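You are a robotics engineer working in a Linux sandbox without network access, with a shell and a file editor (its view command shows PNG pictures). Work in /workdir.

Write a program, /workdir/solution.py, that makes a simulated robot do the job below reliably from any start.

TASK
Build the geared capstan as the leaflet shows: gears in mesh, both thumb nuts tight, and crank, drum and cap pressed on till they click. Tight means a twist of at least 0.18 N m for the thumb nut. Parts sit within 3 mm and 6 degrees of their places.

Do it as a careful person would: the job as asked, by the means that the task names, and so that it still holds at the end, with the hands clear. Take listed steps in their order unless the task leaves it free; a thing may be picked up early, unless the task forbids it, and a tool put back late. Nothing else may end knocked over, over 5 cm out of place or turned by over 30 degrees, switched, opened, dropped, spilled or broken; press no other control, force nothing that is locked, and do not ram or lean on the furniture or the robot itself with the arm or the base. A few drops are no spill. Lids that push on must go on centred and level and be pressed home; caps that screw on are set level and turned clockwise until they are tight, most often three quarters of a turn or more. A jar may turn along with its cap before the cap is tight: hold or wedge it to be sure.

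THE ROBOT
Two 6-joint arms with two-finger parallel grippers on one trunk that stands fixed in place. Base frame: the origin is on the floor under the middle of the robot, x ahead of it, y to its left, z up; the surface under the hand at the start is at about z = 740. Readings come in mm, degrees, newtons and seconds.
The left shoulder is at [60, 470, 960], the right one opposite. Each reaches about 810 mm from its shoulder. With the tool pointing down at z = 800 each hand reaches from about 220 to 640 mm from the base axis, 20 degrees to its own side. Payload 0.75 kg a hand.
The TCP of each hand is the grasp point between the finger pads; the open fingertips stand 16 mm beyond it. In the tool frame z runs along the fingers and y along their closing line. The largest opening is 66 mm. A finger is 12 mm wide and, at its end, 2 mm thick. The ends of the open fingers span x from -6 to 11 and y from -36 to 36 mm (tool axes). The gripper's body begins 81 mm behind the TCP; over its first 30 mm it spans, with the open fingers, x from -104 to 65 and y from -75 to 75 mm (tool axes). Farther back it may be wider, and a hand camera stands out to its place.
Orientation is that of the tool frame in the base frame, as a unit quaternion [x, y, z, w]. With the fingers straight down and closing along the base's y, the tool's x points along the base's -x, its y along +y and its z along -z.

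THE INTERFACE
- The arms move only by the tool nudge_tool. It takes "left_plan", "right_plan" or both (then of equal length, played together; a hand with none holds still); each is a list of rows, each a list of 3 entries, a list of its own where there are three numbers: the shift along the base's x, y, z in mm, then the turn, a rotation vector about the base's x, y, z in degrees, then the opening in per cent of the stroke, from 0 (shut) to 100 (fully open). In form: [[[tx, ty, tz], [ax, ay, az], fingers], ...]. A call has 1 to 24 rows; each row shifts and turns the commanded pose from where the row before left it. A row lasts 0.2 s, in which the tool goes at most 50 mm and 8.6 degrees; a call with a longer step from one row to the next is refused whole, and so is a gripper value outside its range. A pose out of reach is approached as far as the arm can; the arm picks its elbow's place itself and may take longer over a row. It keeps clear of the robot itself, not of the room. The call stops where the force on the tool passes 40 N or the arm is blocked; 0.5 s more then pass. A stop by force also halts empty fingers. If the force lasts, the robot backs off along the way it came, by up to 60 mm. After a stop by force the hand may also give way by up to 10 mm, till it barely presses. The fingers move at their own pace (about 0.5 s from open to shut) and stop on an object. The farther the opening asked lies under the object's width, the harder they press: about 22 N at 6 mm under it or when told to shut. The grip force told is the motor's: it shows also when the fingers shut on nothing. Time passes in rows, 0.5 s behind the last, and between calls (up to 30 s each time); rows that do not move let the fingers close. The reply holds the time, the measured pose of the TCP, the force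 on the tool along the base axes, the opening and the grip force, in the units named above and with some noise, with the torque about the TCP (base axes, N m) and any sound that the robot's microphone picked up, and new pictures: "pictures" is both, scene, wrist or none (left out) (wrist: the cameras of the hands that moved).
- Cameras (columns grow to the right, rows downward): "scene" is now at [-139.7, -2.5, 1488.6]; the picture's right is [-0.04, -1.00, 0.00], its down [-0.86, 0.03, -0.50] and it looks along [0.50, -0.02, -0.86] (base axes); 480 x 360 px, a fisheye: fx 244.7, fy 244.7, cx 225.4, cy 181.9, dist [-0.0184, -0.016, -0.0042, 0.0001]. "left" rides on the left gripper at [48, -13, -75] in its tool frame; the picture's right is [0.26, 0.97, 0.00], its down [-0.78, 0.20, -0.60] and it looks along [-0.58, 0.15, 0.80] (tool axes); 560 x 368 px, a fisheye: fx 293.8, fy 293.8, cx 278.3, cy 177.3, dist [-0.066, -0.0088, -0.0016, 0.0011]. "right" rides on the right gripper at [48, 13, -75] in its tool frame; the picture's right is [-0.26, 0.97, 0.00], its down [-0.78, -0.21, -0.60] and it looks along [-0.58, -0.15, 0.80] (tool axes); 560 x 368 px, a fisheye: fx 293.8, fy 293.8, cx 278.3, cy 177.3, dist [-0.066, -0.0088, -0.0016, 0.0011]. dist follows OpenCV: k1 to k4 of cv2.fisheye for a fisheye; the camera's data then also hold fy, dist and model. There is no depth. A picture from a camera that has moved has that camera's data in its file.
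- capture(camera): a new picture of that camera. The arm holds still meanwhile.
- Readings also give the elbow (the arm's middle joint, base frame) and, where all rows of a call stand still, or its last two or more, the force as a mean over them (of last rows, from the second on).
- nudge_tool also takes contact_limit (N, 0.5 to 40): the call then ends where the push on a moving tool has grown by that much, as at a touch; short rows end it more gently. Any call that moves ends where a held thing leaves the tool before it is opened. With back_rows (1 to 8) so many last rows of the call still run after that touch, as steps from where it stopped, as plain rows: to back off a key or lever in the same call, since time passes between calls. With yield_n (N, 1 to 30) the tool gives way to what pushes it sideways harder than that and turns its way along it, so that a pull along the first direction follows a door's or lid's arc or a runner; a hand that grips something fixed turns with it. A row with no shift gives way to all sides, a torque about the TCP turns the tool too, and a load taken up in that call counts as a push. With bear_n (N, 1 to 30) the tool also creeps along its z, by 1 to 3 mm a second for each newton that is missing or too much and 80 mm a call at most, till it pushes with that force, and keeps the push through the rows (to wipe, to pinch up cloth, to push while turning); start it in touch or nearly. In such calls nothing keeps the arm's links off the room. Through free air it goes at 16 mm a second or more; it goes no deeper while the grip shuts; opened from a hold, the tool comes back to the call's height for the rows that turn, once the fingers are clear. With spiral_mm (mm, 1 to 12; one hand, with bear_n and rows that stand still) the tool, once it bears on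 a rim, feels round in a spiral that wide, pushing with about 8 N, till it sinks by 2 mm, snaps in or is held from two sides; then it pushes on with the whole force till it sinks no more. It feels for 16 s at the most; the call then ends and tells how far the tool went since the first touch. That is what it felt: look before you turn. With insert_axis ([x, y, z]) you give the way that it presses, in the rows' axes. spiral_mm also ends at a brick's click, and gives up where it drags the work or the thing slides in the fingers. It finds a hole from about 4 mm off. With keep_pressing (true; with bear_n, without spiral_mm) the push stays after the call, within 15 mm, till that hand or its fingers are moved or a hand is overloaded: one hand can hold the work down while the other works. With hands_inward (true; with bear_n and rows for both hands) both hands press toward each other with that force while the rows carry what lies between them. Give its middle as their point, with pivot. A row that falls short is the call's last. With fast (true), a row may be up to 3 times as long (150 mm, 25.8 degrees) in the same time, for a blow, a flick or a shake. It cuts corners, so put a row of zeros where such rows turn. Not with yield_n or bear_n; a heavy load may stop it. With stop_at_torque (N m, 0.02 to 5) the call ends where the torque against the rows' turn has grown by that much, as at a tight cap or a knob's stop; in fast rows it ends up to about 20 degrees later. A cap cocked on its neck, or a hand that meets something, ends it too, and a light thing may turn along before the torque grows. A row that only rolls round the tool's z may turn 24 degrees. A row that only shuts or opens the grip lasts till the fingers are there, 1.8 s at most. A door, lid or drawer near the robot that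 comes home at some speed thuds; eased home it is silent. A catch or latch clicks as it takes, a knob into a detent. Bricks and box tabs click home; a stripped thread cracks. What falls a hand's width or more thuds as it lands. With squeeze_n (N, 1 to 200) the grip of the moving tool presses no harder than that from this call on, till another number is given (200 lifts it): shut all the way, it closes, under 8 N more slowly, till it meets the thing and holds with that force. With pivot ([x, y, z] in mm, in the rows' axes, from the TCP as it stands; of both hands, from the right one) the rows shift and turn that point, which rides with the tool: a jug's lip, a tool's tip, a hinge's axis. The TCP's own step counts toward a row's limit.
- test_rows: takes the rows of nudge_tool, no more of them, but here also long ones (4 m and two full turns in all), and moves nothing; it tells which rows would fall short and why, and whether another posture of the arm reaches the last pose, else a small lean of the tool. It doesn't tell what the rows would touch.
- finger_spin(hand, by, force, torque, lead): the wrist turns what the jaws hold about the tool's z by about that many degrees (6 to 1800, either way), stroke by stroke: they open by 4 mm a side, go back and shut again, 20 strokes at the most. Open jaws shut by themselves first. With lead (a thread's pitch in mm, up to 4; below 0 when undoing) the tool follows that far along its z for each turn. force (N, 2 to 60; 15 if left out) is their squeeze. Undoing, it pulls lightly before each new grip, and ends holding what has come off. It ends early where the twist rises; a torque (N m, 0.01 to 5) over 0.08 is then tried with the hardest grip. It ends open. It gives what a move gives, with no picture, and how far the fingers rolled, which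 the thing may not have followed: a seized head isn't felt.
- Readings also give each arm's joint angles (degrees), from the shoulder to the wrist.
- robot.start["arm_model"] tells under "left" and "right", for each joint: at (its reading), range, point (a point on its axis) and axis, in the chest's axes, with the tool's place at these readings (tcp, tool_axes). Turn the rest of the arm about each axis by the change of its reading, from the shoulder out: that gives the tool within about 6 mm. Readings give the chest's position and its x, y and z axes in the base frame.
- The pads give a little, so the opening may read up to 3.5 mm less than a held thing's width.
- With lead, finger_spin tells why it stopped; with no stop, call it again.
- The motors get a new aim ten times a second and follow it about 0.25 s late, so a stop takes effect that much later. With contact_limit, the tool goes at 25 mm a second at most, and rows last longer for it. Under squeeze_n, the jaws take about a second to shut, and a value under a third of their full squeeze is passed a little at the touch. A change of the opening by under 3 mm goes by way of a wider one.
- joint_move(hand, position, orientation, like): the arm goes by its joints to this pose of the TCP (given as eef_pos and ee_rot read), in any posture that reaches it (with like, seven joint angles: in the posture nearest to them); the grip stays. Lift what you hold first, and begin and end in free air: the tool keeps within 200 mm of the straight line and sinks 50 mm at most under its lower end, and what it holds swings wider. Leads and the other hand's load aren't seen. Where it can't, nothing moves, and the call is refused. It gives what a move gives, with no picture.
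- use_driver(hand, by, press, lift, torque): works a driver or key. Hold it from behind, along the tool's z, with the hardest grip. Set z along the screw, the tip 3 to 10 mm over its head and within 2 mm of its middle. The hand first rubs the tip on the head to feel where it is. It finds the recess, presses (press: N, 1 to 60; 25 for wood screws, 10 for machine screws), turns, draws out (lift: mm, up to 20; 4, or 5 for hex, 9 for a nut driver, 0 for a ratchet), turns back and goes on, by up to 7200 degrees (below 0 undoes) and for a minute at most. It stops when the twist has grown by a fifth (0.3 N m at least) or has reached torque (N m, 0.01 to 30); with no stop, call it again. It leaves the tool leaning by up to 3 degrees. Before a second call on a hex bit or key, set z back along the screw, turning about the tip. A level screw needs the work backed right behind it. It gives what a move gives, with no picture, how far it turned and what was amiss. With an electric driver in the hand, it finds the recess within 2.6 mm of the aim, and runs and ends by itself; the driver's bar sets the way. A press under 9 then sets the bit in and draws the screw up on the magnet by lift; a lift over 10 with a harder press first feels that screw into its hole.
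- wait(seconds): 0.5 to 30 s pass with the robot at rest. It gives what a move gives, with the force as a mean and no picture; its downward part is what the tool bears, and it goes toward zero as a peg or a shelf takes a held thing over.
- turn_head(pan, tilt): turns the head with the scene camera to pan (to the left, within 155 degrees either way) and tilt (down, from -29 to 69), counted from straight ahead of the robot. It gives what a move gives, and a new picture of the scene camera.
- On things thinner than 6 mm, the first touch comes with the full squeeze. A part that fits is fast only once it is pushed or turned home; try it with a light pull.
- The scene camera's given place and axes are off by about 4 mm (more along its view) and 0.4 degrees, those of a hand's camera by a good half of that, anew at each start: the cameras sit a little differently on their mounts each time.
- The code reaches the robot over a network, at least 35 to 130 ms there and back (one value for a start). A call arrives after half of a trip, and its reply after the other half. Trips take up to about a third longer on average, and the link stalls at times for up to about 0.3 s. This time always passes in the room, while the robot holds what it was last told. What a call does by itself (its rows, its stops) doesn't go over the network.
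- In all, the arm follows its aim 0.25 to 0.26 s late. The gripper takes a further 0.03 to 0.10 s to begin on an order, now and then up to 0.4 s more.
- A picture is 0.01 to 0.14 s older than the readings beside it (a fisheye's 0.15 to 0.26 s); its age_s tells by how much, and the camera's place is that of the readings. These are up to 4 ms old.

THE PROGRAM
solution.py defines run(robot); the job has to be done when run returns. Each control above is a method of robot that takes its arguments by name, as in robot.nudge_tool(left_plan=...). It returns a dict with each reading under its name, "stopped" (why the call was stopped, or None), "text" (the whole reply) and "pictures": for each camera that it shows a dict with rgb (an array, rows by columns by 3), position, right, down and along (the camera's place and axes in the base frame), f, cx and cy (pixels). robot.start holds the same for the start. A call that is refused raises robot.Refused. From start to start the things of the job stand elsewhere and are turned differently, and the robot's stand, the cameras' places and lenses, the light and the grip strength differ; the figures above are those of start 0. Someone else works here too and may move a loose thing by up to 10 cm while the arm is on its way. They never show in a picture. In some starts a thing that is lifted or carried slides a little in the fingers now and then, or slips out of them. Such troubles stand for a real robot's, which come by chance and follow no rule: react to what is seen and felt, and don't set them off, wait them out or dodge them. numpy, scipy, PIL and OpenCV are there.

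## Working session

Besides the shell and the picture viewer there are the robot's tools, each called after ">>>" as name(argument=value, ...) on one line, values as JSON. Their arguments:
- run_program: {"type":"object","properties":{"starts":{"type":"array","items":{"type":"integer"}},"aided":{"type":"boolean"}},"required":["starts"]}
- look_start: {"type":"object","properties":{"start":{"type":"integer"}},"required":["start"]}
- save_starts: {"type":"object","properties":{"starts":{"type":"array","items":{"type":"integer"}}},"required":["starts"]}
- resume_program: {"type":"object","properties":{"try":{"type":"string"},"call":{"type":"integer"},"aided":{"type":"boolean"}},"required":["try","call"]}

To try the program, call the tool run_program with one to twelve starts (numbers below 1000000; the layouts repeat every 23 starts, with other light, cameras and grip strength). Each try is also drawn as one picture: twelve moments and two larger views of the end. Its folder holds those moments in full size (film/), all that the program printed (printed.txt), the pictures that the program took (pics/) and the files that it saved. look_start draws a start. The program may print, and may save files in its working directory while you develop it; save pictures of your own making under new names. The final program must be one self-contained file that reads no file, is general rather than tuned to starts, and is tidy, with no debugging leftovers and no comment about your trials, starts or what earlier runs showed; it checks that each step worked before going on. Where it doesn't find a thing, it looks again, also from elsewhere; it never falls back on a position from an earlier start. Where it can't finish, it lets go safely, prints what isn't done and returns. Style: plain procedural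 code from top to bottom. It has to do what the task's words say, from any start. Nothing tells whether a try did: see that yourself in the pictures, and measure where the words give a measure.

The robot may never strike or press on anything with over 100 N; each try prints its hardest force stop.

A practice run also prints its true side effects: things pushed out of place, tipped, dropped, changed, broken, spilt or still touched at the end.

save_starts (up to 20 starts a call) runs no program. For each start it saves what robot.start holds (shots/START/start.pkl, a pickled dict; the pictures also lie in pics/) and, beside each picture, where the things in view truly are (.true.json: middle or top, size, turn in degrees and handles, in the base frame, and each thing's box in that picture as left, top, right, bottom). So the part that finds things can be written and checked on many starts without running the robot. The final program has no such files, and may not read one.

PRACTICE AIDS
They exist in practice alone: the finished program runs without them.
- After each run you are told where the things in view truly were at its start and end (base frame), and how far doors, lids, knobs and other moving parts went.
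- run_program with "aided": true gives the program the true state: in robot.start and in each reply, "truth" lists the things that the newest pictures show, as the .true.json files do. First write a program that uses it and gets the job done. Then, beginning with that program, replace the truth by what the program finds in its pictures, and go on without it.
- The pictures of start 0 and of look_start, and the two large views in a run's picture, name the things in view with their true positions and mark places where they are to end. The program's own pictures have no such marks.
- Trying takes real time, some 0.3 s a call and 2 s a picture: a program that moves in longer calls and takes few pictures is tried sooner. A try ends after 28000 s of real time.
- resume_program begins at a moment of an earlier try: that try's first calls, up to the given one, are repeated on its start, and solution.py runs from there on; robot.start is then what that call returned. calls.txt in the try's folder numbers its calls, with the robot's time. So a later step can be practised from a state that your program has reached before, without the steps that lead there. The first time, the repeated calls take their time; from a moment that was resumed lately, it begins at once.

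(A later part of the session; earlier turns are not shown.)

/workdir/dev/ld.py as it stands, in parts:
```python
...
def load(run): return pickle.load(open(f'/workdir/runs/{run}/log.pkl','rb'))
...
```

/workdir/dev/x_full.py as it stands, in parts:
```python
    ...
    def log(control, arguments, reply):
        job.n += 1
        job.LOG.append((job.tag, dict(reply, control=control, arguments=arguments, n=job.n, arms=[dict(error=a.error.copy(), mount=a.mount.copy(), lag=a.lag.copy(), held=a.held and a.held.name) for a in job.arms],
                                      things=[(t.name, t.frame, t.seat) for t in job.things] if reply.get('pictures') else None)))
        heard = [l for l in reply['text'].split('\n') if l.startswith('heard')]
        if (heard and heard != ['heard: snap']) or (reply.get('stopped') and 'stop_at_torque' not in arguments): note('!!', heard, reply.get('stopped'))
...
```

```bash
cd /workdir; ls; ls dev | head -100; cat dev/final.py
```

```text
__pycache__
dev
pics
runs
shots
solution.py
src
start0
a.py
ba1.pkl
ba1.py
baseline_030.py
blk.py
build.sh
cam.py
cap1.py
cap2.py
cap3.py
caph.py
caph2.py
caph3.py
capv.py
capw.py
capx.py
col0.py
cover.py
dv.py
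ed.py
edge0.py
errs.pkl
exp1.py
exp2.py
exp3.py
exp4.py
exp5.py
explib.py
final.py
final_039.py
final_051.py
final_052.py
final_055.py
fing.pkl
fing0.py
fing1.py
fing2.py
fing3.py
fnd.py
fric.py
fric2.py
fric3.py
fric4.py
fs.py
g1386.py
g941.py
hid1.py
id0.py
id1.py
id2.py
id3.py
jt.py
kin.py
l1.txt
l2.txt
lay.py
ld.py
lean1.py
lean2.py
lean3.py
lf0.py
lf1.py
mont.py
moved.py
mt1.py
mt2.py
mt3.py
nips.py
notes.txt
nutc.py
nutc2.py
nutc3.py
nutf.py
nutp.py
nutr.py
nutv.py
p932.py
pa.pkl
pb.pkl
pj.py
pl.py
pl2.py
pl3.py
pl4.py
pl5.py
play.py
plot.py
prof0.py
prof1.py
prof2.py
pv.py
q.py
reach1.py
reach2.py
recal.py
res.sh
rp.py
sc0.py
seat1.py
show.py
"""builds the stripped solution.py from src/"""
import glob, re, ast, builtins, sys
s = ''.join(open(f).read() for f in sorted(glob.glob('/workdir/src/*.py')))
out = []
for line in s.split('\n'):
    t = line.strip()
    if t.startswith(('job.note(', 'job.log(', 'job.mark(', 'tell(')): continue
    out.append(line)
s = '\n'.join(out)
s = re.sub(r'^( +)r = (bear\(.*,)\n    ', r'\1\2\n', s, flags=re.M)
s = re.sub(r'^( +)r = bear', r'\1bear', s, flags=re.M)
s = re.sub(r'\n{4,}', '\n\n\n', s).rstrip('\n') + '\n'
open('/workdir/solution.py', 'w').write(s)
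tree = ast.parse(s)
for n, l in enumerate(s.split('\n'), 1):
    if len(l) > 100 or l != l.rstrip(): print('long/space', n, l)
    if re.search(r'truth|note\b.*\(|pickle|open\(', l): print('dev?', n, l)
loads = [n.id for n in ast.walk(tree) if isinstance(n, ast.Name) and isinstance(n.ctx, ast.Load)]
top = set()
for n in tree.body:
    if isinstance(n, (ast.FunctionDef, ast.ClassDef)): top.add(n.name)
    elif isinstance(n, ast.Assign): top |= {x.id for t in n.targets for x in ast.walk(t) if isinstance(x, ast.Name)}
    elif isinstance(n, (ast.Import, ast.ImportFrom)): top |= {a.asname or a.name for a in n.names}
print('unused', sorted(top - set(loads) - {'run'}))
for f in tree.body:
    if isinstance(f, ast.FunctionDef):
        st = {n.id for n in ast.walk(f) if isinstance(n, ast.Name) and isinstance(n.ctx, ast.Store)} | {a.arg for a in ast.walk(f) if isinstance(a, ast.arg)} | {n.name for n in ast.walk(f) if isinstance(n, (ast.FunctionDef, ast.ExceptHandler)) and n is not f and n.name}
        ld = {n.id for n in ast.walk(f) if isinstance(n, ast.Name) and isinstance(n.ctx, ast.Load)}
        if st - ld - {'_'}: print('unused local', f.name, st - ld - {'_'})
        if ld - st - top - set(dir(builtins)): print('UNDEFINED', f.name, ld - st - top - set(dir(builtins)))
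        if st & top: print('shadows', f.name, st & top)
print(len(s.split('\n')), 'lines')
```

```bash
cd /workdir; python3 - <<'E'
import pickle
L=pickle.load(open('runs/058_start2311/log.pkl','rb'))
print(type(L),len(L))
for r in L[-14:]:
    try:
        if isinstance(r,dict):
            print({k:(r[k] if k in('name','call','n','heard','clock','stopped') else '') for k in r if k in('name','call','n','heard','clock','stopped')})
        else:
            print([ (x if not isinstance(x,dict) else {k:x[k] for k in x if k in ('heard','clock','stopped')}) for x in r])
    except Exception as e: print(e)
E
tail -20 runs/058_start2311/notes.txt; diff -r dev/src_055 src | head -150
```

```text
<class 'list'> 25
['cap', {'stopped': None, 'clock': 1235.6}]
['cap', {'stopped': None, 'clock': 1241.1}]
['cap', {'stopped': None, 'clock': 1241.9}]
['cap', {'stopped': None, 'clock': 1242.7}]
['cap', {'stopped': None, 'clock': 1244.2}]
['cap', {'stopped': None, 'clock': 1245.2}]
['cap', {'stopped': None, 'clock': 1247.8}]
['cap', {'stopped': None, 'clock': 1250.4, 'heard': 'snap'}]
['cap', {'stopped': None, 'clock': 1251.2, 'heard': 'pop'}]
['cap', {'stopped': None, 'clock': 1252.4, 'heard': 'snap'}]
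['cap', {'stopped': None, 'clock': 1253.8}]
['cap', {'stopped': None, 'clock': 1254.5}]
['cap', {'stopped': None, 'clock': 1259.3}]
['cap', {'stopped': None, 'clock': 1260.1}]
[691] ===== cap 
[691] checkpoint
[694] hover cap 0.22 0.15 [-13.52   5.42  -0.13]
[696] hover cap 0.45 0.37 [-6.83 -0.06 -0.31]
[698] hover cap 0.58 0.51 [0.02 0.02 0.  ]
[701] at grasp cap 0.7 0.55 [-0.14 -0.69  0.17] [ 0.48 -0.04 -1.27 -0.01 -0.22  0.13]
[702] width 20.7
[703] way cap 3 1.33 [66, 125, 130, 134, 139, 143, 148, 152, 140]
[706] held cap 0.89 [ 0.04  0.07 -0.01 -0.02 -0.01  0.37]
[706] plate 1.0 0.0 232.81 [-0.01 -0.29 -0.06 -0.07  0.02 -0.08]
[708] seek t 1245.2 [ -1.98 -53.33  97.28] F [-4.3, 4.6, 2.4] M [0.01, -0.19, 0.07] w 20.7  []
[709] press t 1247.8 [ -2.03 -52.48  96.4 ] F [-6.3, 5.6, 9.1] M [0.01, -0.21, 0.02] w 20.7  []
[710] press t 1250.4 [ -0.8  -52.58  95.76] F [2.2, -2.7, 10.7] M [-0.13, -0.4, 0.06] w 20.7  ['heard: snap']
[711] !! ['heard: pop'] None
[714] plate 0.98 0.86 296.4 [-0.04  0.66  0.16 -0.03  0.05  0.07]
[714] on pin cap 0.85 162.33 [-0.2   0.04  1.98]
diff -r dev/src_055/65_survey.py src/65_survey.py
4a5
> WORK_RADIUS = 490  # farther from the plate than this, a likeness to a part is not readily believed
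156c157,158
<         if missing and guess.score > 0.25 and all(
---
>         least = 0.25 if distance_from(job.plate.frame[:3, 3], guess) < WORK_RADIUS else 0.45
>         if missing and guess.score > least and all(
163c165,168
<     """Looks over the table around a place, and finds the parts and the clutter there."""
---
>     """Looks over the table around a place, and finds the parts and the clutter there.
> 
>     Parts that are not in plain sight are then sought right up to what hides them.
>     """
166a172,173
>     identify(job, [Record(**{**vars(view), "unsure": view.colours == HIDDEN}) for view in views],
>              np.zeros_like(region))
diff -r dev/src_055/70_handling.py src/70_handling.py
112a113,114
>     if reached[2, 3] > tool[2, 3] + 9.5:
>         raise lost(part, "is not where the fingers can get down beside it")
diff -r dev/src_055/90_main.py src/90_main.py
50c50,51
<         survey(job, job.plate.frame[:3, 3], 490, [sort_colours(job, view) for view in views])
---
>         survey(job, job.plate.frame[:3, 3], WORK_RADIUS,
>                [sort_colours(job, view) for view in views])
```

```bash
cd /workdir; python3 dev/final.py; cp solution.py dev/final_059.py; md5sum solution.py dev/final_059.py; python3 -c "import ast;ast.parse(open('solution.py').read())"
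```

```text
unused []
2158 lines
a142e431848a1ae60e5b695f4f206c83  solution.py
a142e431848a1ae60e5b695f4f206c83  dev/final_059.py
```

>>> run_program(starts=[2530,2532,2534,2536,2538,2541,2542,2543,2544,2546,2549,2551])

```text
start 2530: the program ran to its end; ended at 1303 s after 750 calls; force stops 0; side effects: none; picture: runs/059_start2530/film.png
truly, at the start (base frame, mm): drive pinion middle [499.0, 296.0, 766.0], turned 101.0 degrees; double gear middle [560.0, 74.0, 750.0], turned -122.0 degrees; double gear middle [338.0, -184.0, 750.0], turned -10.0 degrees; output gear middle [654.0, -129.0, 755.0], turned -44.0 degrees; short spacer middle [427.0, 482.0, 745.0], turned 41.0 degrees; long spacer middle [592.0, 168.0, 751.0], turned -11.0 degrees; bridge pillar middle [531.0, 165.0, 757.0], turned 109.0 degrees; bridge pillar middle [420.0, 258.0, 757.0], turned 25.0 degrees; bridge bar middle [290.0, 131.0, 744.0], turned -64.0 degrees; thumb nut middle [501.0, -101.0, 747.0], turned 5.0 degrees; thumb nut middle [390.0, -53.0, 747.0], turned 23.0 degrees; hand crank middle [557.0, -9.0, 754.0], turned 88.0 degrees; capstan drum middle [427.0, -213.0, 763.0], turned -134.0 degrees; drum cap middle [281.0, -68.0, 748.0], turned -72.0 degrees; capstan bedplate middle [445.0, 100.0, 775.0], turned -90.0 degrees; launch motor middle [270.0, -361.0, 750.0], turned -96.0 degrees
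truly, at the end (base frame, mm): drive pinion middle [430.0, 163.0, 778.0], turned -22.0 degrees; double gear middle [422.0, 128.0, 762.0], turned 125.0 degrees; double gear middle [413.0, 93.0, 773.0], turned -36.0 degrees; output gear middle [405.0, 58.0, 789.0], turned 27.0 degrees; bridge pillar middle [394.0, 13.0, 769.0], turned -5.0 degrees; bridge bar middle [417.0, 111.0, 790.0], turned -103.0 degrees; thumb nut middle [394.0, 13.0, 802.0], turned -96.0 degrees; thumb nut middle [441.0, 208.0, 802.0], turned -118.0 degrees; hand crank middle [430.0, 163.0, 812.0], turned -106.0 degrees; capstan drum middle [405.0, 58.0, 820.0], turned 170.0 degrees; drum cap middle [405.0, 58.0, 844.0], turned -97.0 degrees; steering servo middle [265.0, -450.0, 753.0], turned -82.0 degrees; launch motor middle [270.0, -361.0, 750.0], turned -96.0 degrees; trim weight middle [345.0, -465.0, 748.0], turned -95.0 degrees; launch battery middle [345.0, -370.0, 750.0], turned -86.0 degrees; deck bollard middle [440.0, -450.0, 750.0], turned -90.0 degrees
Setback: the yellow gear is not where it was.
The capstan is built.

start 2532: the program ran to its end; ended at 1347 s after 778 calls; force stops 0; side effects: none; picture: runs/059_start2532/film.png
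truly, at the start (base frame, mm): drive pinion middle [497.0, 288.0, 766.0], turned -27.0 degrees; double gear middle [586.0, 37.0, 750.0], turned 23.0 degrees; double gear middle [575.0, -156.0, 750.0], turned 116.0 degrees; output gear middle [537.0, -49.0, 755.0], turned 156.0 degrees; short spacer middle [294.0, 368.0, 745.0], turned 154.0 degrees; long spacer middle [525.0, 127.0, 751.0], turned 17.0 degrees; bridge pillar middle [575.0, 297.0, 757.0], turned 3.0 degrees; bridge pillar middle [441.0, 355.0, 757.0], turned 34.0 degrees; bridge bar middle [286.0, 158.0, 744.0], turned -100.0 degrees; thumb nut middle [238.0, -229.0, 747.0], turned -79.0 degrees; thumb nut middle [260.0, -129.0, 747.0], turned -162.0 degrees; hand crank middle [416.0, -302.0, 754.0], turned -121.0 degrees; capstan drum middle [393.0, -169.0, 763.0], turned -64.0 degrees; drum cap middle [599.0, -302.0, 748.0], turned 6.0 degrees; capstan bedplate middle [445.0, 100.0, 775.0], turned -90.0 degrees; launch battery middle [345.0, -370.0, 750.0], turned -86.0 degrees
truly, at the end (base frame, mm): double gear middle [427.0, 137.0, 762.0], turned 1.0 degrees; double gear middle [419.0, 102.0, 773.0], turned 55.0 degrees; output gear middle [412.0, 66.0, 789.0], turned 107.0 degrees; bridge pillar middle [403.0, 22.0, 769.0], turned -147.0 degrees; bridge bar middle [422.0, 120.0, 790.0], turned -102.0 degrees; thumb nut middle [403.0, 21.0, 802.0], turned -24.0 degrees; thumb nut middle [443.0, 217.0, 802.0], turned 65.0 degrees; hand crank middle [433.0, 172.0, 812.0], turned -143.0 degrees; capstan drum middle [412.0, 66.0, 820.0], turned -113.0 degrees; drum cap middle [412.0, 66.0, 844.0], turned -26.0 degrees; steering servo middle [265.0, -450.0, 753.0], turned -82.0 degrees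; launch motor middle [270.0, -361.0, 750.0], turned -96.0 degrees; trim weight middle [345.0, -465.0, 748.0], turned -95.0 degrees; launch battery middle [345.0, -370.0, 750.0], turned -86.0 degrees; deck bollard middle [440.0, -450.0, 750.0], turned -90.0 degrees; deck bollard middle [440.0, -370.0, 750.0], turned -90.0 degrees
The capstan is built.

start 2534: the program ran to its end; ended at 1319 s after 728 calls; force stops 0; side effects: none; picture: runs/059_start2534/film.png
truly, at the start (base frame, mm): drive pinion middle [582.0, 219.0, 766.0], turned 122.0 degrees; double gear middle [602.0, 315.0, 750.0], turned -180.0 degrees; double gear middle [341.0, -26.0, 750.0], turned 30.0 degrees; output gear middle [386.0, -118.0, 755.0], turned 180.0 degrees; short spacer middle [284.0, -11.0, 745.0], turned 88.0 degrees; long spacer middle [392.0, 397.0, 751.0], turned 93.0 degrees; bridge pillar middle [653.0, 330.0, 757.0], turned 171.0 degrees; bridge pillar middle [424.0, 283.0, 757.0], turned 30.0 degrees; bridge bar middle [294.0, 141.0, 744.0], turned -119.0 degrees; thumb nut middle [598.0, 28.0, 747.0], turned 23.0 degrees; thumb nut middle [445.0, -191.0, 747.0], turned -62.0 degrees; hand crank middle [280.0, -226.0, 754.0], turned -15.0 degrees; capstan drum middle [517.0, -100.0, 763.0], turned 34.0 degrees; drum cap middle [329.0, -108.0, 748.0], turned -100.0 degrees; capstan bedplate middle [445.0, 100.0, 775.0], turned -90.0 degrees; capstan leaflet middle [754.0, 36.0, 873.0], turned -89.0 degrees
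truly, at the end (base frame, mm): drive pinion middle [433.0, 170.0, 778.0], turned 36.0 degrees; double gear middle [427.0, 135.0, 762.0], turned -109.0 degrees; double gear middle [421.0, 99.0, 773.0], turned -48.0 degrees; output gear middle [415.0, 64.0, 789.0], turned 112.0 degrees; bridge pillar middle [408.0, 19.0, 769.0], turned 67.0 degrees; bridge bar middle [424.0, 118.0, 790.0], turned 81.0 degrees; thumb nut middle [440.0, 216.0, 802.0], turned -176.0 degrees; thumb nut middle [408.0, 19.0, 802.0], turned -125.0 degrees; hand crank middle [433.0, 170.0, 812.0], turned -160.0 degrees; capstan drum middle [415.0, 64.0, 820.0], turned -28.0 degrees; drum cap middle [415.0, 64.0, 844.0], turned -165.0 degrees; steering servo middle [265.0, -450.0, 753.0], turned -82.0 degrees; launch motor middle [270.0, -361.0, 750.0], turned -96.0 degrees; trim weight middle [345.0, -465.0, 748.0], turned -95.0 degrees; launch battery middle [345.0, -370.0, 750.0], turned -86.0 degrees; deck bollard middle [440.0, -450.0, 750.0], turned -90.0 degrees
Setback: the yellow gear is not where it was.
The capstan is built.

start 2536: the program ran to its end; ended at 1430 s after 786 calls; force stops 0; side effects: none; picture: runs/059_start2536/film.png
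truly, at the start (base frame, mm): drive pinion middle [565.0, 445.0, 766.0], turned -111.0 degrees; double gear middle [387.0, 557.0, 750.0], turned 18.0 degrees; double gear middle [674.0, 244.0, 750.0], turned 24.0 degrees; output gear middle [586.0, -147.0, 755.0], turned 128.0 degrees; long spacer middle [614.0, 383.0, 751.0], turned -173.0 degrees; bridge pillar middle [473.0, 307.0, 757.0], turned -90.0 degrees; bridge pillar middle [710.0, 331.0, 757.0], turned -18.0 degrees; bridge bar middle [413.0, 228.0, 744.0], turned 92.0 degrees; thumb nut middle [425.0, -202.0, 747.0], turned -110.0 degrees; thumb nut middle [589.0, -30.0, 747.0], turned 77.0 degrees; hand crank middle [647.0, 51.0, 754.0], turned 4.0 degrees; capstan drum middle [453.0, -29.0, 763.0], turned 129.0 degrees; drum cap middle [654.0, -54.0, 748.0], turned -131.0 degrees; launch motor middle [370.0, -261.0, 750.0], turned -96.0 degrees; launch battery middle [445.0, -270.0, 750.0], turned -86.0 degrees; capstan bedplate middle [545.0, 200.0, 775.0], turned -90.0 degrees
truly, at the end (base frame, mm): double gear middle [520.0, 227.0, 762.0], turned -136.0 degrees; double gear middle [513.0, 192.0, 773.0], turned -101.0 degrees; output gear middle [507.0, 157.0, 789.0], turned 37.0 degrees; long spacer middle [507.0, 157.0, 763.0], turned 55.0 degrees; bridge pillar middle [498.0, 112.0, 769.0], turned -63.0 degrees; bridge bar middle [516.0, 211.0, 790.0], turned -100.0 degrees; thumb nut middle [498.0, 112.0, 802.0], turned -123.0 degrees; hand crank middle [526.0, 263.0, 812.0], turned -39.0 degrees; capstan drum middle [507.0, 157.0, 820.0], turned 9.0 degrees; drum cap middle [507.0, 157.0, 844.0], turned -147.0 degrees; steering servo middle [365.0, -350.0, 753.0], turned -82.0 degrees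; main deck middle [395.0, -535.0, 758.0], turned -88.0 degrees; trim weight middle [445.0, -365.0, 748.0], turned -95.0 degrees; launch motor middle [370.0, -261.0, 750.0], turned -96.0 degrees; launch battery middle [445.0, -270.0, 750.0], turned -86.0 degrees; deck bollard middle [540.0, -350.0, 750.0], turned -90.0 degrees
Setback: the drum is not where it was.
The capstan is built.

start 2538: the program ran to its end; ended at 1307 s after 721 calls; force stops 0; side effects: none; picture: runs/059_start2538/film.png
truly, at the start (base frame, mm): drive pinion middle [413.0, 479.0, 766.0], turned 143.0 degrees; double gear middle [271.0, 341.0, 750.0], turned -67.0 degrees; double gear middle [643.0, -102.0, 750.0], turned -96.0 degrees; output gear middle [344.0, -83.0, 755.0], turned 125.0 degrees; short spacer middle [347.0, 207.0, 745.0], turned 117.0 degrees; long spacer middle [409.0, 363.0, 751.0], turned -129.0 degrees; bridge pillar middle [520.0, 133.0, 757.0], turned -34.0 degrees; bridge pillar middle [327.0, 422.0, 757.0], turned -36.0 degrees; bridge bar middle [288.0, 135.0, 744.0], turned -90.0 degrees; thumb nut middle [343.0, 56.0, 747.0], turned -12.0 degrees; hand crank middle [448.0, -242.0, 754.0], turned 2.0 degrees; capstan drum middle [456.0, -133.0, 763.0], turned -96.0 degrees; drum cap middle [526.0, -101.0, 748.0], turned -37.0 degrees; launch hull middle [460.0, -720.0, 788.0], turned -90.0 degrees; capstan bedplate middle [445.0, 100.0, 775.0], turned -90.0 degrees; main deck middle [295.0, -635.0, 758.0], turned -88.0 degrees
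truly, at the end (base frame, mm): double gear middle [426.0, 135.0, 762.0], turned -170.0 degrees; double gear middle [418.0, 100.0, 773.0], turned 5.0 degrees; output gear middle [411.0, 65.0, 789.0], turned 41.0 degrees; bridge pillar middle [401.0, 20.0, 769.0], turned 93.0 degrees; bridge bar middle [421.0, 119.0, 790.0], turned -102.0 degrees; thumb nut middle [402.0, 20.0, 802.0], turned -70.0 degrees; thumb nut middle [442.0, 216.0, 802.0], turned -120.0 degrees; hand crank middle [433.0, 171.0, 812.0], turned -30.0 degrees; capstan drum middle [411.0, 65.0, 820.0], turned -157.0 degrees; drum cap middle [411.0, 65.0, 844.0], turned -109.0 degrees; steering servo middle [265.0, -450.0, 753.0], turned -82.0 degrees; launch motor middle [270.0, -361.0, 750.0], turned -96.0 degrees; trim weight middle [345.0, -465.0, 748.0], turned -95.0 degrees; launch battery middle [345.0, -370.0, 750.0], turned -86.0 degrees; deck bollard middle [440.0, -450.0, 750.0], turned -90.0 degrees; deck bollard middle [440.0, -370.0, 750.0], turned -90.0 degrees
Setback: the output gear is not where it was.
The capstan is built.

start 2541: the program ran to its end; ended at 1261 s after 744 calls; force stops 0; side effects: none; picture: runs/059_start2541/film.png
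truly, at the start (base frame, mm): drive pinion middle [551.0, 285.0, 766.0], turned -87.0 degrees; double gear middle [643.0, 286.0, 750.0], turned 70.0 degrees; double gear middle [613.0, 25.0, 750.0], turned 27.0 degrees; output gear middle [562.0, -154.0, 755.0], turned 154.0 degrees; short spacer middle [457.0, 447.0, 745.0], turned -138.0 degrees; long spacer middle [319.0, 327.0, 751.0], turned 18.0 degrees; bridge pillar middle [395.0, 141.0, 757.0], turned -171.0 degrees; bridge pillar middle [300.0, 402.0, 757.0], turned -149.0 degrees; bridge bar middle [330.0, 95.0, 744.0], turned -96.0 degrees; thumb nut middle [498.0, -66.0, 747.0], turned 51.0 degrees; thumb nut middle [349.0, -166.0, 747.0], turned -90.0 degrees; hand crank middle [431.0, -272.0, 754.0], turned -180.0 degrees; capstan drum middle [403.0, -184.0, 763.0], turned -114.0 degrees; drum cap middle [393.0, 21.0, 748.0], turned 46.0 degrees; capstan bedplate middle [495.0, 100.0, 775.0], turned -90.0 degrees; launch motor middle [320.0, -361.0, 750.0], turned -96.0 degrees
truly, at the end (base frame, mm): double gear middle [467.0, 147.0, 762.0], turned -56.0 degrees; double gear middle [455.0, 113.0, 773.0], turned 178.0 degrees; output gear middle [444.0, 79.0, 789.0], turned 126.0 degrees; bridge pillar middle [430.0, 35.0, 769.0], turned 80.0 degrees; bridge bar middle [461.0, 130.0, 790.0], turned -108.0 degrees; thumb nut middle [492.0, 225.0, 802.0], turned -56.0 degrees; thumb nut middle [430.0, 35.0, 802.0], turned 178.0 degrees; hand crank middle [477.0, 182.0, 812.0], turned 118.0 degrees; capstan drum middle [444.0, 79.0, 820.0], turned 174.0 degrees; drum cap middle [444.0, 79.0, 844.0], turned -79.0 degrees; steering servo middle [315.0, -450.0, 753.0], turned -82.0 degrees; launch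 motor middle [320.0, -361.0, 750.0], turned -96.0 degrees; trim weight middle [395.0, -465.0, 748.0], turned -95.0 degrees; launch battery middle [395.0, -370.0, 750.0], turned -86.0 degrees; main deck middle [345.0, -635.0, 758.0], turned -88.0 degrees; deck bollard middle [490.0, -450.0, 750.0], turned -90.0 degrees
Setback: the blue gear is not seen between the fingers.
The capstan is built.

start 2542: the program ran to its end; ended at 1472 s after 876 calls; force stops 0; side effects: none; picture: runs/059_start2542/film.png
truly, at the start (base frame, mm): drive pinion middle [405.0, 324.0, 766.0], turned 120.0 degrees; double gear middle [342.0, 482.0, 750.0], turned 79.0 degrees; double gear middle [522.0, -232.0, 750.0], turned 74.0 degrees; output gear middle [606.0, 119.0, 755.0], turned 105.0 degrees; long spacer middle [594.0, 470.0, 751.0], turned 0.0 degrees; bridge pillar middle [347.0, 362.0, 757.0], turned 111.0 degrees; bridge pillar middle [368.0, 36.0, 757.0], turned -100.0 degrees; bridge bar middle [320.0, 194.0, 744.0], turned -84.0 degrees; thumb nut middle [348.0, -155.0, 747.0], turned -56.0 degrees; thumb nut middle [365.0, -10.0, 747.0], turned -176.0 degrees; hand crank middle [415.0, -85.0, 754.0], turned 180.0 degrees; capstan drum middle [370.0, -259.0, 763.0], turned -104.0 degrees; drum cap middle [574.0, -31.0, 748.0], turned -4.0 degrees; capstan bedplate middle [445.0, 100.0, 775.0], turned -90.0 degrees; launch battery middle [345.0, -370.0, 750.0], turned -86.0 degrees; launch motor middle [271.0, -360.0, 750.0], turned -96.0 degrees
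truly, at the end (base frame, mm): double gear middle [423.0, 133.0, 762.0], turned -62.0 degrees; double gear middle [415.0, 98.0, 773.0], turned 44.0 degrees; output gear middle [408.0, 63.0, 789.0], turned -11.0 degrees; bridge pillar middle [397.0, 18.0, 769.0], turned 168.0 degrees; bridge bar middle [419.0, 116.0, 790.0], turned -102.0 degrees; thumb nut middle [397.0, 18.0, 802.0], turned -171.0 degrees; thumb nut middle [441.0, 213.0, 802.0], turned 133.0 degrees; hand crank middle [431.0, 168.0, 812.0], turned 102.0 degrees; capstan drum middle [408.0, 63.0, 820.0], turned -161.0 degrees; drum cap middle [408.0, 63.0, 844.0], turned -6.0 degrees; steering servo middle [265.0, -450.0, 753.0], turned -82.0 degrees; launch motor middle [271.0, -360.0, 750.0], turned -96.0 degrees; trim weight middle [345.0, -465.0, 748.0], turned -95.0 degrees; launch battery middle [345.0, -370.0, 750.0], turned -86.0 degrees; deck bollard middle [440.0, -450.0, 750.0], turned -90.0 degrees; deck bollard middle [440.0, -370.0, 750.0], turned -90.0 degrees
Setback: the thumb nut has slipped out of the fingers.
Setback: the thumb nut rests in another way than was thought.
Setback: the thumb nut has slipped out of the fingers.
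The capstan is built.

start 2543: the program ran to its end; ended at 1349 s after 749 calls; force stops 0; side effects: none; picture: runs/059_start2543/film.png
truly, at the start (base frame, mm): drive pinion middle [554.0, 95.0, 766.0], turned -169.0 degrees; double gear middle [265.0, 190.0, 750.0], turned -146.0 degrees; double gear middle [535.0, -209.0, 750.0], turned -10.0 degrees; output gear middle [392.0, -79.0, 755.0], turned -114.0 degrees; short spacer middle [558.0, 378.0, 745.0], turned 10.0 degrees; long spacer middle [419.0, 313.0, 751.0], turned -5.0 degrees; bridge pillar middle [525.0, 179.0, 757.0], turned -117.0 degrees; bridge pillar middle [457.0, 349.0, 757.0], turned 6.0 degrees; bridge bar middle [307.0, 9.0, 744.0], turned 91.0 degrees; thumb nut middle [563.0, 47.0, 747.0], turned 177.0 degrees; thumb nut middle [358.0, -156.0, 747.0], turned 94.0 degrees; hand crank middle [548.0, -121.0, 754.0], turned 100.0 degrees; capstan drum middle [361.0, -259.0, 763.0], turned -79.0 degrees; drum cap middle [412.0, -150.0, 748.0], turned -142.0 degrees; capstan bedplate middle [445.0, 100.0, 775.0], turned -90.0 degrees; launch motor middle [270.0, -361.0, 750.0], turned -96.0 degrees
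truly, at the end (base frame, mm): double gear middle [427.0, 145.0, 762.0], turned 128.0 degrees; double gear middle [421.0, 110.0, 773.0], turned -93.0 degrees; output gear middle [414.0, 74.0, 789.0], turned -103.0 degrees; bridge pillar middle [406.0, 30.0, 769.0], turned 133.0 degrees; bridge bar middle [423.0, 128.0, 790.0], turned 79.0 degrees; thumb nut middle [442.0, 226.0, 802.0], turned -15.0 degrees; thumb nut middle [405.0, 29.0, 802.0], turned 13.0 degrees; hand crank middle [434.0, 181.0, 812.0], turned 37.0 degrees; capstan drum middle [414.0, 74.0, 820.0], turned -110.0 degrees; drum cap middle [414.0, 74.0, 844.0], turned 137.0 degrees; steering servo middle [265.0, -450.0, 753.0], turned -82.0 degrees; launch motor middle [270.0, -361.0, 750.0], turned -96.0 degrees; trim weight middle [345.0, -465.0, 748.0], turned -95.0 degrees; launch battery middle [345.0, -370.0, 750.0], turned -86.0 degrees; deck bollard middle [440.0, -450.0, 750.0], turned -90.0 degrees; deck bollard middle [440.0, -370.0, 750.0], turned -90.0 degrees
Setback: the thumb nut has slipped out of the fingers.
The capstan is built.

start 2544: the program ran to its end; ended at 1408 s after 813 calls; force stops 0; side effects: none; picture: runs/059_start2544/film.png
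truly, at the start (base frame, mm): drive pinion middle [594.0, 349.0, 766.0], turned -159.0 degrees; double gear middle [556.0, 164.0, 750.0], turned -29.0 degrees; double gear middle [598.0, -313.0, 750.0], turned -55.0 degrees; output gear middle [490.0, -275.0, 755.0], turned -77.0 degrees; short spacer middle [485.0, 294.0, 745.0], turned -26.0 degrees; bridge pillar middle [441.0, 337.0, 757.0], turned -69.0 degrees; bridge pillar middle [510.0, 507.0, 757.0], turned -49.0 degrees; bridge bar middle [305.0, 158.0, 744.0], turned 107.0 degrees; thumb nut middle [346.0, -84.0, 747.0], turned -134.0 degrees; thumb nut middle [385.0, -239.0, 747.0], turned -56.0 degrees; hand crank middle [591.0, -1.0, 754.0], turned -116.0 degrees; capstan drum middle [314.0, -259.0, 763.0], turned -111.0 degrees; drum cap middle [357.0, -162.0, 748.0], turned -34.0 degrees; capstan bedplate middle [445.0, 100.0, 775.0], turned -90.0 degrees; launch motor middle [270.0, -361.0, 750.0], turned -96.0 degrees; launch battery middle [345.0, -370.0, 750.0], turned -86.0 degrees
truly, at the end (base frame, mm): double gear middle [425.0, 138.0, 762.0], turned -113.0 degrees; double gear middle [417.0, 102.0, 773.0], turned -51.0 degrees; output gear middle [409.0, 67.0, 789.0], turned -101.0 degrees; bridge pillar middle [398.0, 23.0, 769.0], turned 169.0 degrees; bridge bar middle [420.0, 120.0, 790.0], turned 77.0 degrees; thumb nut middle [444.0, 217.0, 802.0], turned 133.0 degrees; thumb nut middle [398.0, 23.0, 802.0], turned -112.0 degrees; hand crank middle [433.0, 172.0, 812.0], turned 65.0 degrees; capstan drum middle [409.0, 67.0, 820.0], turned -159.0 degrees; drum cap middle [409.0, 67.0, 844.0], turned -90.0 degrees; steering servo middle [265.0, -450.0, 753.0], turned -82.0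 degrees; launch motor middle [270.0, -361.0, 750.0], turned -96.0 degrees; trim weight middle [345.0, -465.0, 748.0], turned -95.0 degrees; launch battery middle [345.0, -370.0, 750.0], turned -86.0 degrees; deck bollard middle [440.0, -450.0, 750.0], turned -90.0 degrees; deck bollard middle [440.0, -370.0, 750.0], turned -90.0 degrees
The capstan is built.

start 2546: the program ran to its end; ended at 1213 s after 722 calls; force stops 0; side effects: none; picture: runs/059_start2546/film.png
truly, at the start (base frame, mm): drive pinion middle [386.0, 273.0, 766.0], turned -55.0 degrees; double gear middle [298.0, 458.0, 750.0], turned -129.0 degrees; double gear middle [422.0, -137.0, 750.0], turned 66.0 degrees; output gear middle [598.0, -203.0, 755.0], turned 85.0 degrees; short spacer middle [251.0, 340.0, 745.0], turned -56.0 degrees; long spacer middle [594.0, 287.0, 751.0], turned 152.0 degrees; bridge pillar middle [452.0, 388.0, 757.0], turned 136.0 degrees; bridge pillar middle [371.0, 178.0, 757.0], turned 89.0 degrees; bridge bar middle [252.0, 87.0, 744.0], turned -96.0 degrees; thumb nut middle [427.0, -282.0, 747.0], turned 39.0 degrees; thumb nut middle [320.0, -5.0, 747.0], turned -115.0 degrees; hand crank middle [564.0, 111.0, 754.0], turned 134.0 degrees; capstan drum middle [333.0, -84.0, 763.0], turned -122.0 degrees; capstan bedplate middle [445.0, 100.0, 775.0], turned -90.0 degrees; launch motor middle [270.0, -361.0, 750.0], turned -96.0 degrees; launch battery middle [345.0, -370.0, 750.0], turned -86.0 degrees
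truly, at the end (base frame, mm): drive pinion middle [435.0, 168.0, 778.0], turned -153.0 degrees; double gear middle [428.0, 133.0, 762.0], turned 89.0 degrees; double gear middle [421.0, 98.0, 773.0], turned 32.0 degrees; output gear middle [415.0, 62.0, 789.0], turned 57.0 degrees; bridge pillar middle [406.0, 17.0, 769.0], turned 0.0 degrees; bridge bar middle [424.0, 115.0, 790.0], turned -101.0 degrees; thumb nut middle [406.0, 17.0, 802.0], turned -20.0 degrees; hand crank middle [435.0, 168.0, 812.0], turned 54.0 degrees; capstan drum middle [415.0, 62.0, 820.0], turned 174.0 degrees; drum cap middle [415.0, 62.0, 844.0], turned -79.0 degrees; steering servo middle [265.0, -450.0, 753.0], turned -82.0 degrees; launch motor middle [270.0, -361.0, 750.0], turned -96.0 degrees; trim weight middle [345.0, -465.0, 748.0], turned -95.0 degrees; launch battery middle [345.0, -370.0, 750.0], turned -86.0 degrees; deck bollard middle [440.0, -450.0, 750.0], turned -90.0 degrees; deck bollard middle [440.0, -370.0, 750.0], turned -90.0 degrees
The capstan is built.

start 2549: the program ran to its end; ended at 1402 s after 778 calls; force stops 0; side effects: none; picture: runs/059_start2549/film.png
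truly, at the start (base frame, mm): drive pinion middle [606.0, 60.0, 766.0], turned -40.0 degrees; double gear middle [323.0, 493.0, 750.0], turned 48.0 degrees; double gear middle [513.0, -163.0, 750.0], turned 58.0 degrees; output gear middle [397.0, -271.0, 755.0], turned 144.0 degrees; short spacer middle [510.0, 293.0, 745.0], turned -82.0 degrees; long spacer middle [386.0, 75.0, 751.0], turned 35.0 degrees; bridge pillar middle [595.0, 287.0, 757.0], turned -129.0 degrees; bridge pillar middle [423.0, 26.0, 757.0], turned 66.0 degrees; bridge bar middle [355.0, 227.0, 744.0], turned 72.0 degrees; thumb nut middle [313.0, 49.0, 747.0], turned 111.0 degrees; thumb nut middle [338.0, -78.0, 747.0], turned -24.0 degrees; hand crank middle [524.0, -313.0, 754.0], turned -81.0 degrees; capstan drum middle [415.0, -174.0, 763.0], turned -99.0 degrees; drum cap middle [310.0, -246.0, 748.0], turned -160.0 degrees; capstan bedplate middle [495.0, 100.0, 775.0], turned -90.0 degrees; launch motor middle [320.0, -361.0, 750.0], turned -96.0 degrees
truly, at the end (base frame, mm): double gear middle [459.0, 135.0, 762.0], turned -99.0 degrees; double gear middle [447.0, 101.0, 773.0], turned -53.0 degrees; output gear middle [434.0, 67.0, 789.0], turned 56.0 degrees; bridge pillar middle [418.0, 25.0, 769.0], turned 63.0 degrees; bridge bar middle [453.0, 119.0, 790.0], turned -110.0 degrees; thumb nut middle [488.0, 212.0, 802.0], turned -8.0 degrees; thumb nut middle [419.0, 24.0, 802.0], turned -132.0 degrees; hand crank middle [472.0, 169.0, 812.0], turned -151.0 degrees; capstan drum middle [434.0, 67.0, 820.0], turned -166.0 degrees; drum cap middle [434.0, 67.0, 844.0], turned 142.0 degrees; steering servo middle [315.0, -450.0, 753.0], turned -82.0 degrees; launch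 motor middle [320.0, -361.0, 750.0], turned -96.0 degrees; trim weight middle [395.0, -465.0, 748.0], turned -95.0 degrees; launch battery middle [395.0, -370.0, 750.0], turned -86.0 degrees; main deck middle [345.0, -635.0, 758.0], turned -88.0 degrees; deck bollard middle [490.0, -450.0, 750.0], turned -90.0 degrees
Setback: the drum is not where it was.
The capstan is built.

start 2551: the program ran to its end; ended at 1337 s after 764 calls; force stops 0; side effects: none; picture: runs/059_start2551/film.png
truly, at the start (base frame, mm): drive pinion middle [439.0, 416.0, 766.0], turned -139.0 degrees; double gear middle [638.0, 293.0, 750.0], turned -97.0 degrees; double gear middle [634.0, -34.0, 750.0], turned -173.0 degrees; output gear middle [313.0, -73.0, 755.0], turned 151.0 degrees; short spacer middle [408.0, 3.0, 745.0], turned 122.0 degrees; long spacer middle [350.0, 156.0, 751.0], turned 2.0 degrees; bridge pillar middle [303.0, 281.0, 757.0], turned 81.0 degrees; bridge bar middle [399.0, 184.0, 744.0], turned 91.0 degrees; thumb nut middle [632.0, -253.0, 747.0], turned 5.0 degrees; thumb nut middle [593.0, -153.0, 747.0], turned 82.0 degrees; hand crank middle [499.0, -98.0, 754.0], turned -46.0 degrees; capstan drum middle [400.0, -189.0, 763.0], turned -67.0 degrees; drum cap middle [365.0, 2.0, 748.0], turned 59.0 degrees; capstan bedplate middle [495.0, 150.0, 775.0], turned -90.0 degrees; launch motor middle [320.0, -311.0, 750.0], turned -96.0 degrees; launch battery middle [395.0, -320.0, 750.0], turned -86.0 degrees
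truly, at the end (base frame, mm): double gear middle [479.0, 191.0, 762.0], turned 149.0 degrees; double gear middle [473.0, 156.0, 773.0], turned -106.0 degrees; output gear middle [467.0, 120.0, 789.0], turned 82.0 degrees; long spacer middle [467.0, 120.0, 763.0], turned -88.0 degrees; bridge pillar middle [459.0, 75.0, 769.0], turned 148.0 degrees; bridge bar middle [476.0, 174.0, 790.0], turned 80.0 degrees; thumb nut middle [459.0, 75.0, 802.0], turned -58.0 degrees; hand crank middle [486.0, 226.0, 812.0], turned -106.0 degrees; capstan drum middle [467.0, 120.0, 820.0], turned -117.0 degrees; drum cap middle [467.0, 120.0, 844.0], turned -41.0 degrees; steering servo middle [315.0, -400.0, 753.0], turned -82.0 degrees; launch motor middle [320.0, -311.0, 750.0], turned -96.0 degrees; trim weight middle [395.0, -415.0, 748.0], turned -95.0 degrees; main deck middle [345.0, -585.0, 758.0], turned -88.0 degrees; launch battery middle [395.0, -320.0, 750.0], turned -86.0 degrees; deck bollard middle [490.0, -400.0, 750.0], turned -90.0 degrees
The capstan is built.
```

View /workdir/runs/059_start2546/film.png

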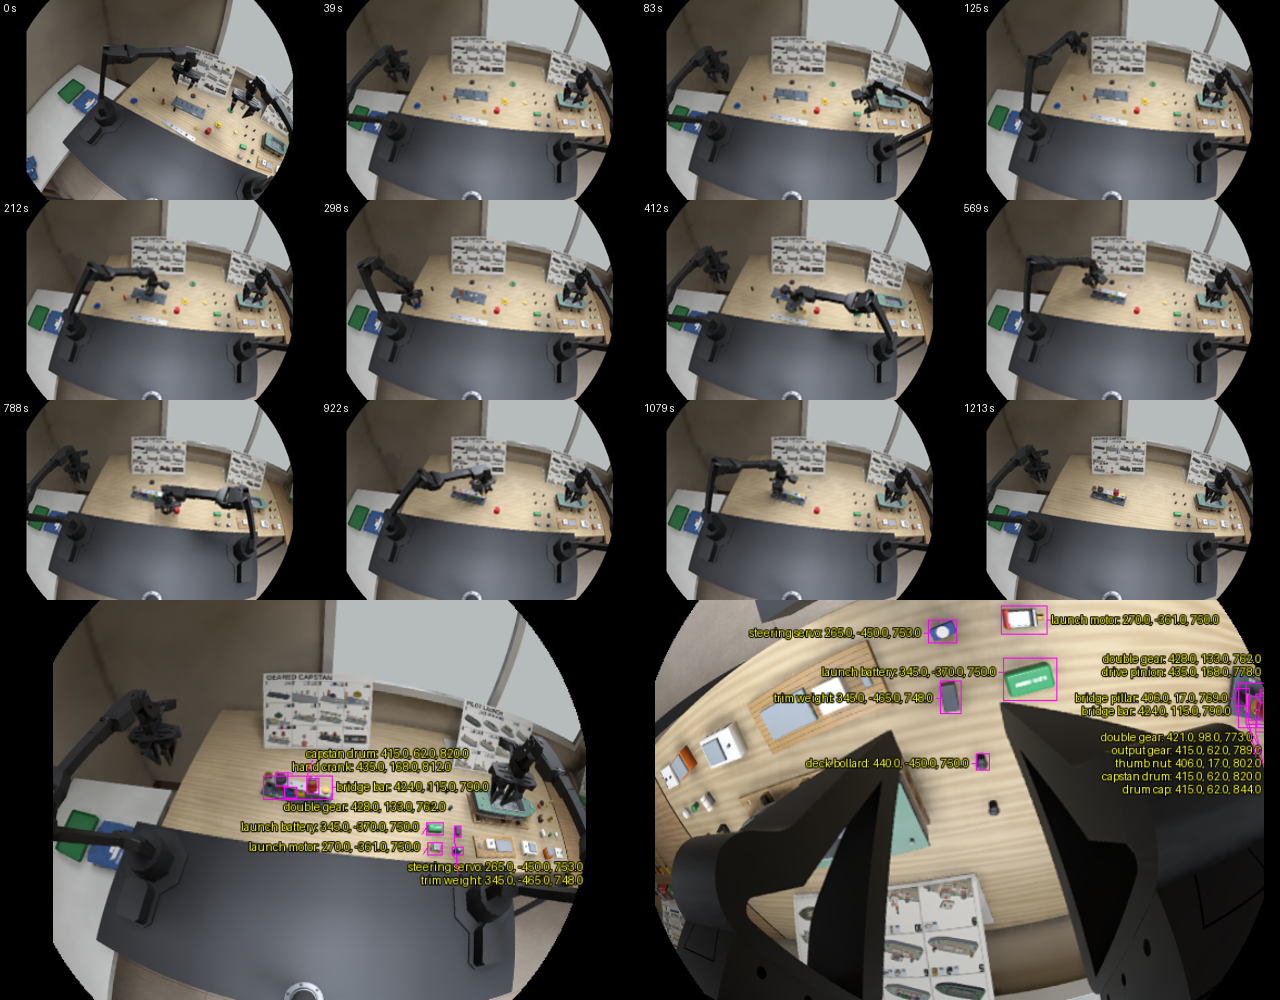

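```bash
cd /workdir; ls runs/059_start2546 runs/059_start2546/film; ls runs/059_start2546/pics | tail -5; ls runs/059_start2536/pics | tail -5; ls runs/059_start2551/pics | tail -5; tail -5 runs/059_start2546/calls.txt
```

```text
runs/059_start2546:
calls.txt
film
film.png
pics
printed.txt
solution.py

runs/059_start2546/film:
00_0s.png
01_39s.png
02_83s.png
03_125s.png
04_212s.png
05_298s.png
06_412s.png
07_569s.png
08_788s.png
09_922s.png
10_1079s.png
11_1213s.png
762_left.png
766_left.json
766_left.png
776_left.json
776_left.png
830_left.png
834_left.json
834_left.png
843_left.json
843_left.png
808_left.png
812_left.json
812_left.png
821_left.json
821_left.png
718 1205.6 s nudge_tool
719 1206.5 s nudge_tool
720 1207.8 s nudge_tool
721 1208.6 s nudge_tool
722 1213.1 s nudge_tool
```

```bash
cd /workdir; python3 - <<'E'
from PIL import Image
import glob
ims=[]
for s in (2536,2546,2551):
    fs=sorted(glob.glob(f'runs/059_start{s}/pics/*.png'))
    ims.append([Image.open(f).convert('RGB') for f in (fs[-3],fs[-1])])
W=Image.new('RGB',(1120,368*3))
for i,r in enumerate(ims):
    for j,im in enumerate(r): W.paste(im,(560*j,368*i))
W.save('/tmp/m.png')
E
```

```text
(no output)
```

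View /tmp/m.png

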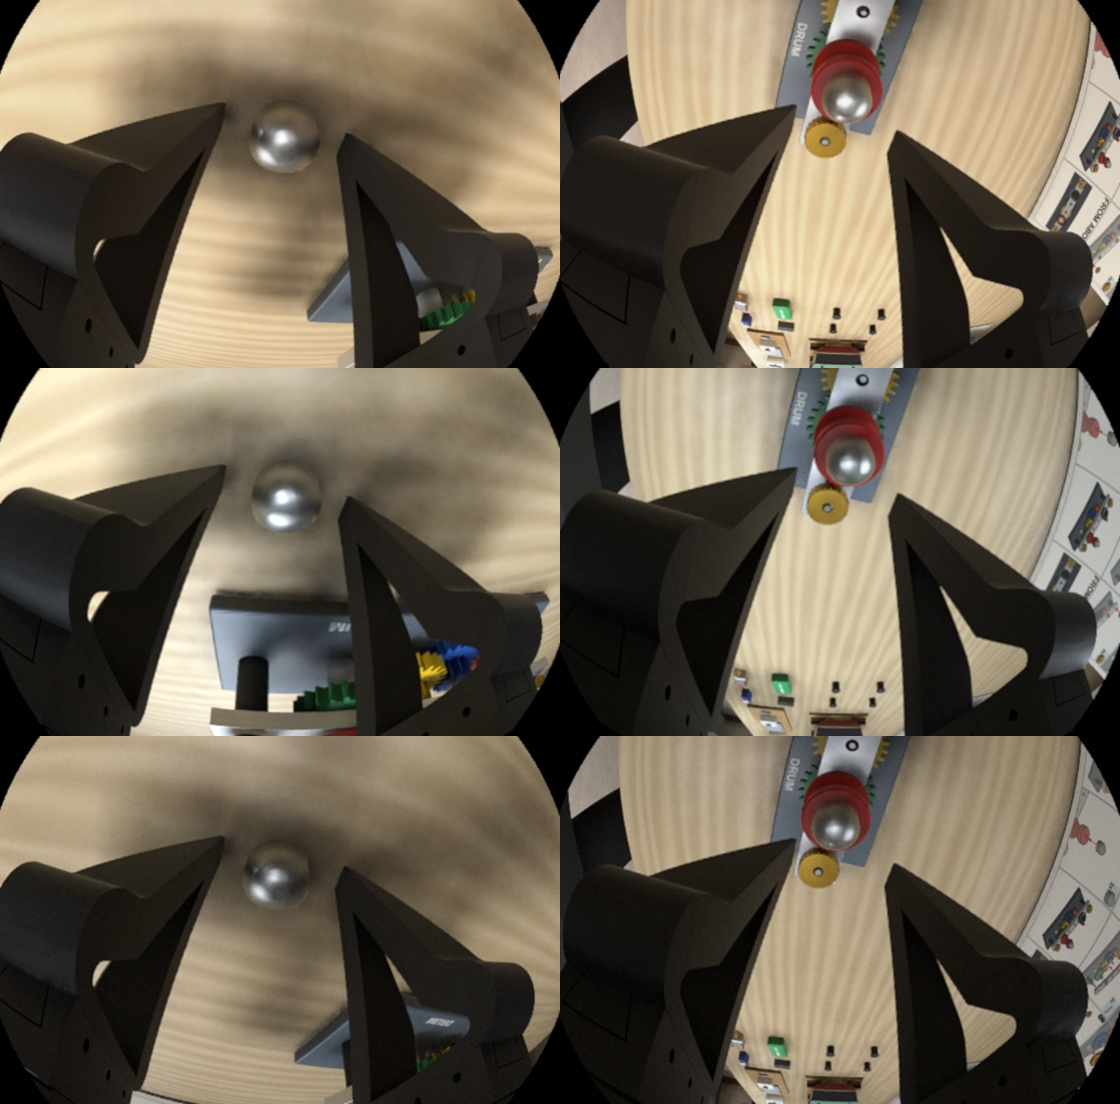

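```bash
cd /workdir; python3 - <<'E'
from PIL import Image, ImageDraw
import glob,os
W=Image.new('RGB',(280*7,184*9))
for i,s in enumerate((2536,2546,2551)):
    fs=[f for f in sorted(glob.glob(f'runs/059_start{s}/pics/*.png')) if 'scene' not in f]
    for j,f in enumerate(fs[-28:-7]):
        im=Image.open(f).convert('RGB').resize((280,184))
        ImageDraw.Draw(im).text((2,2),f'{s} '+os.path.basename(f),fill=(255,0,0))
        W.paste(im,(280*(j%7),184*(3*i+j//7)))
W.save('/tmp/m.png')
E
```

```text
(no output)
```

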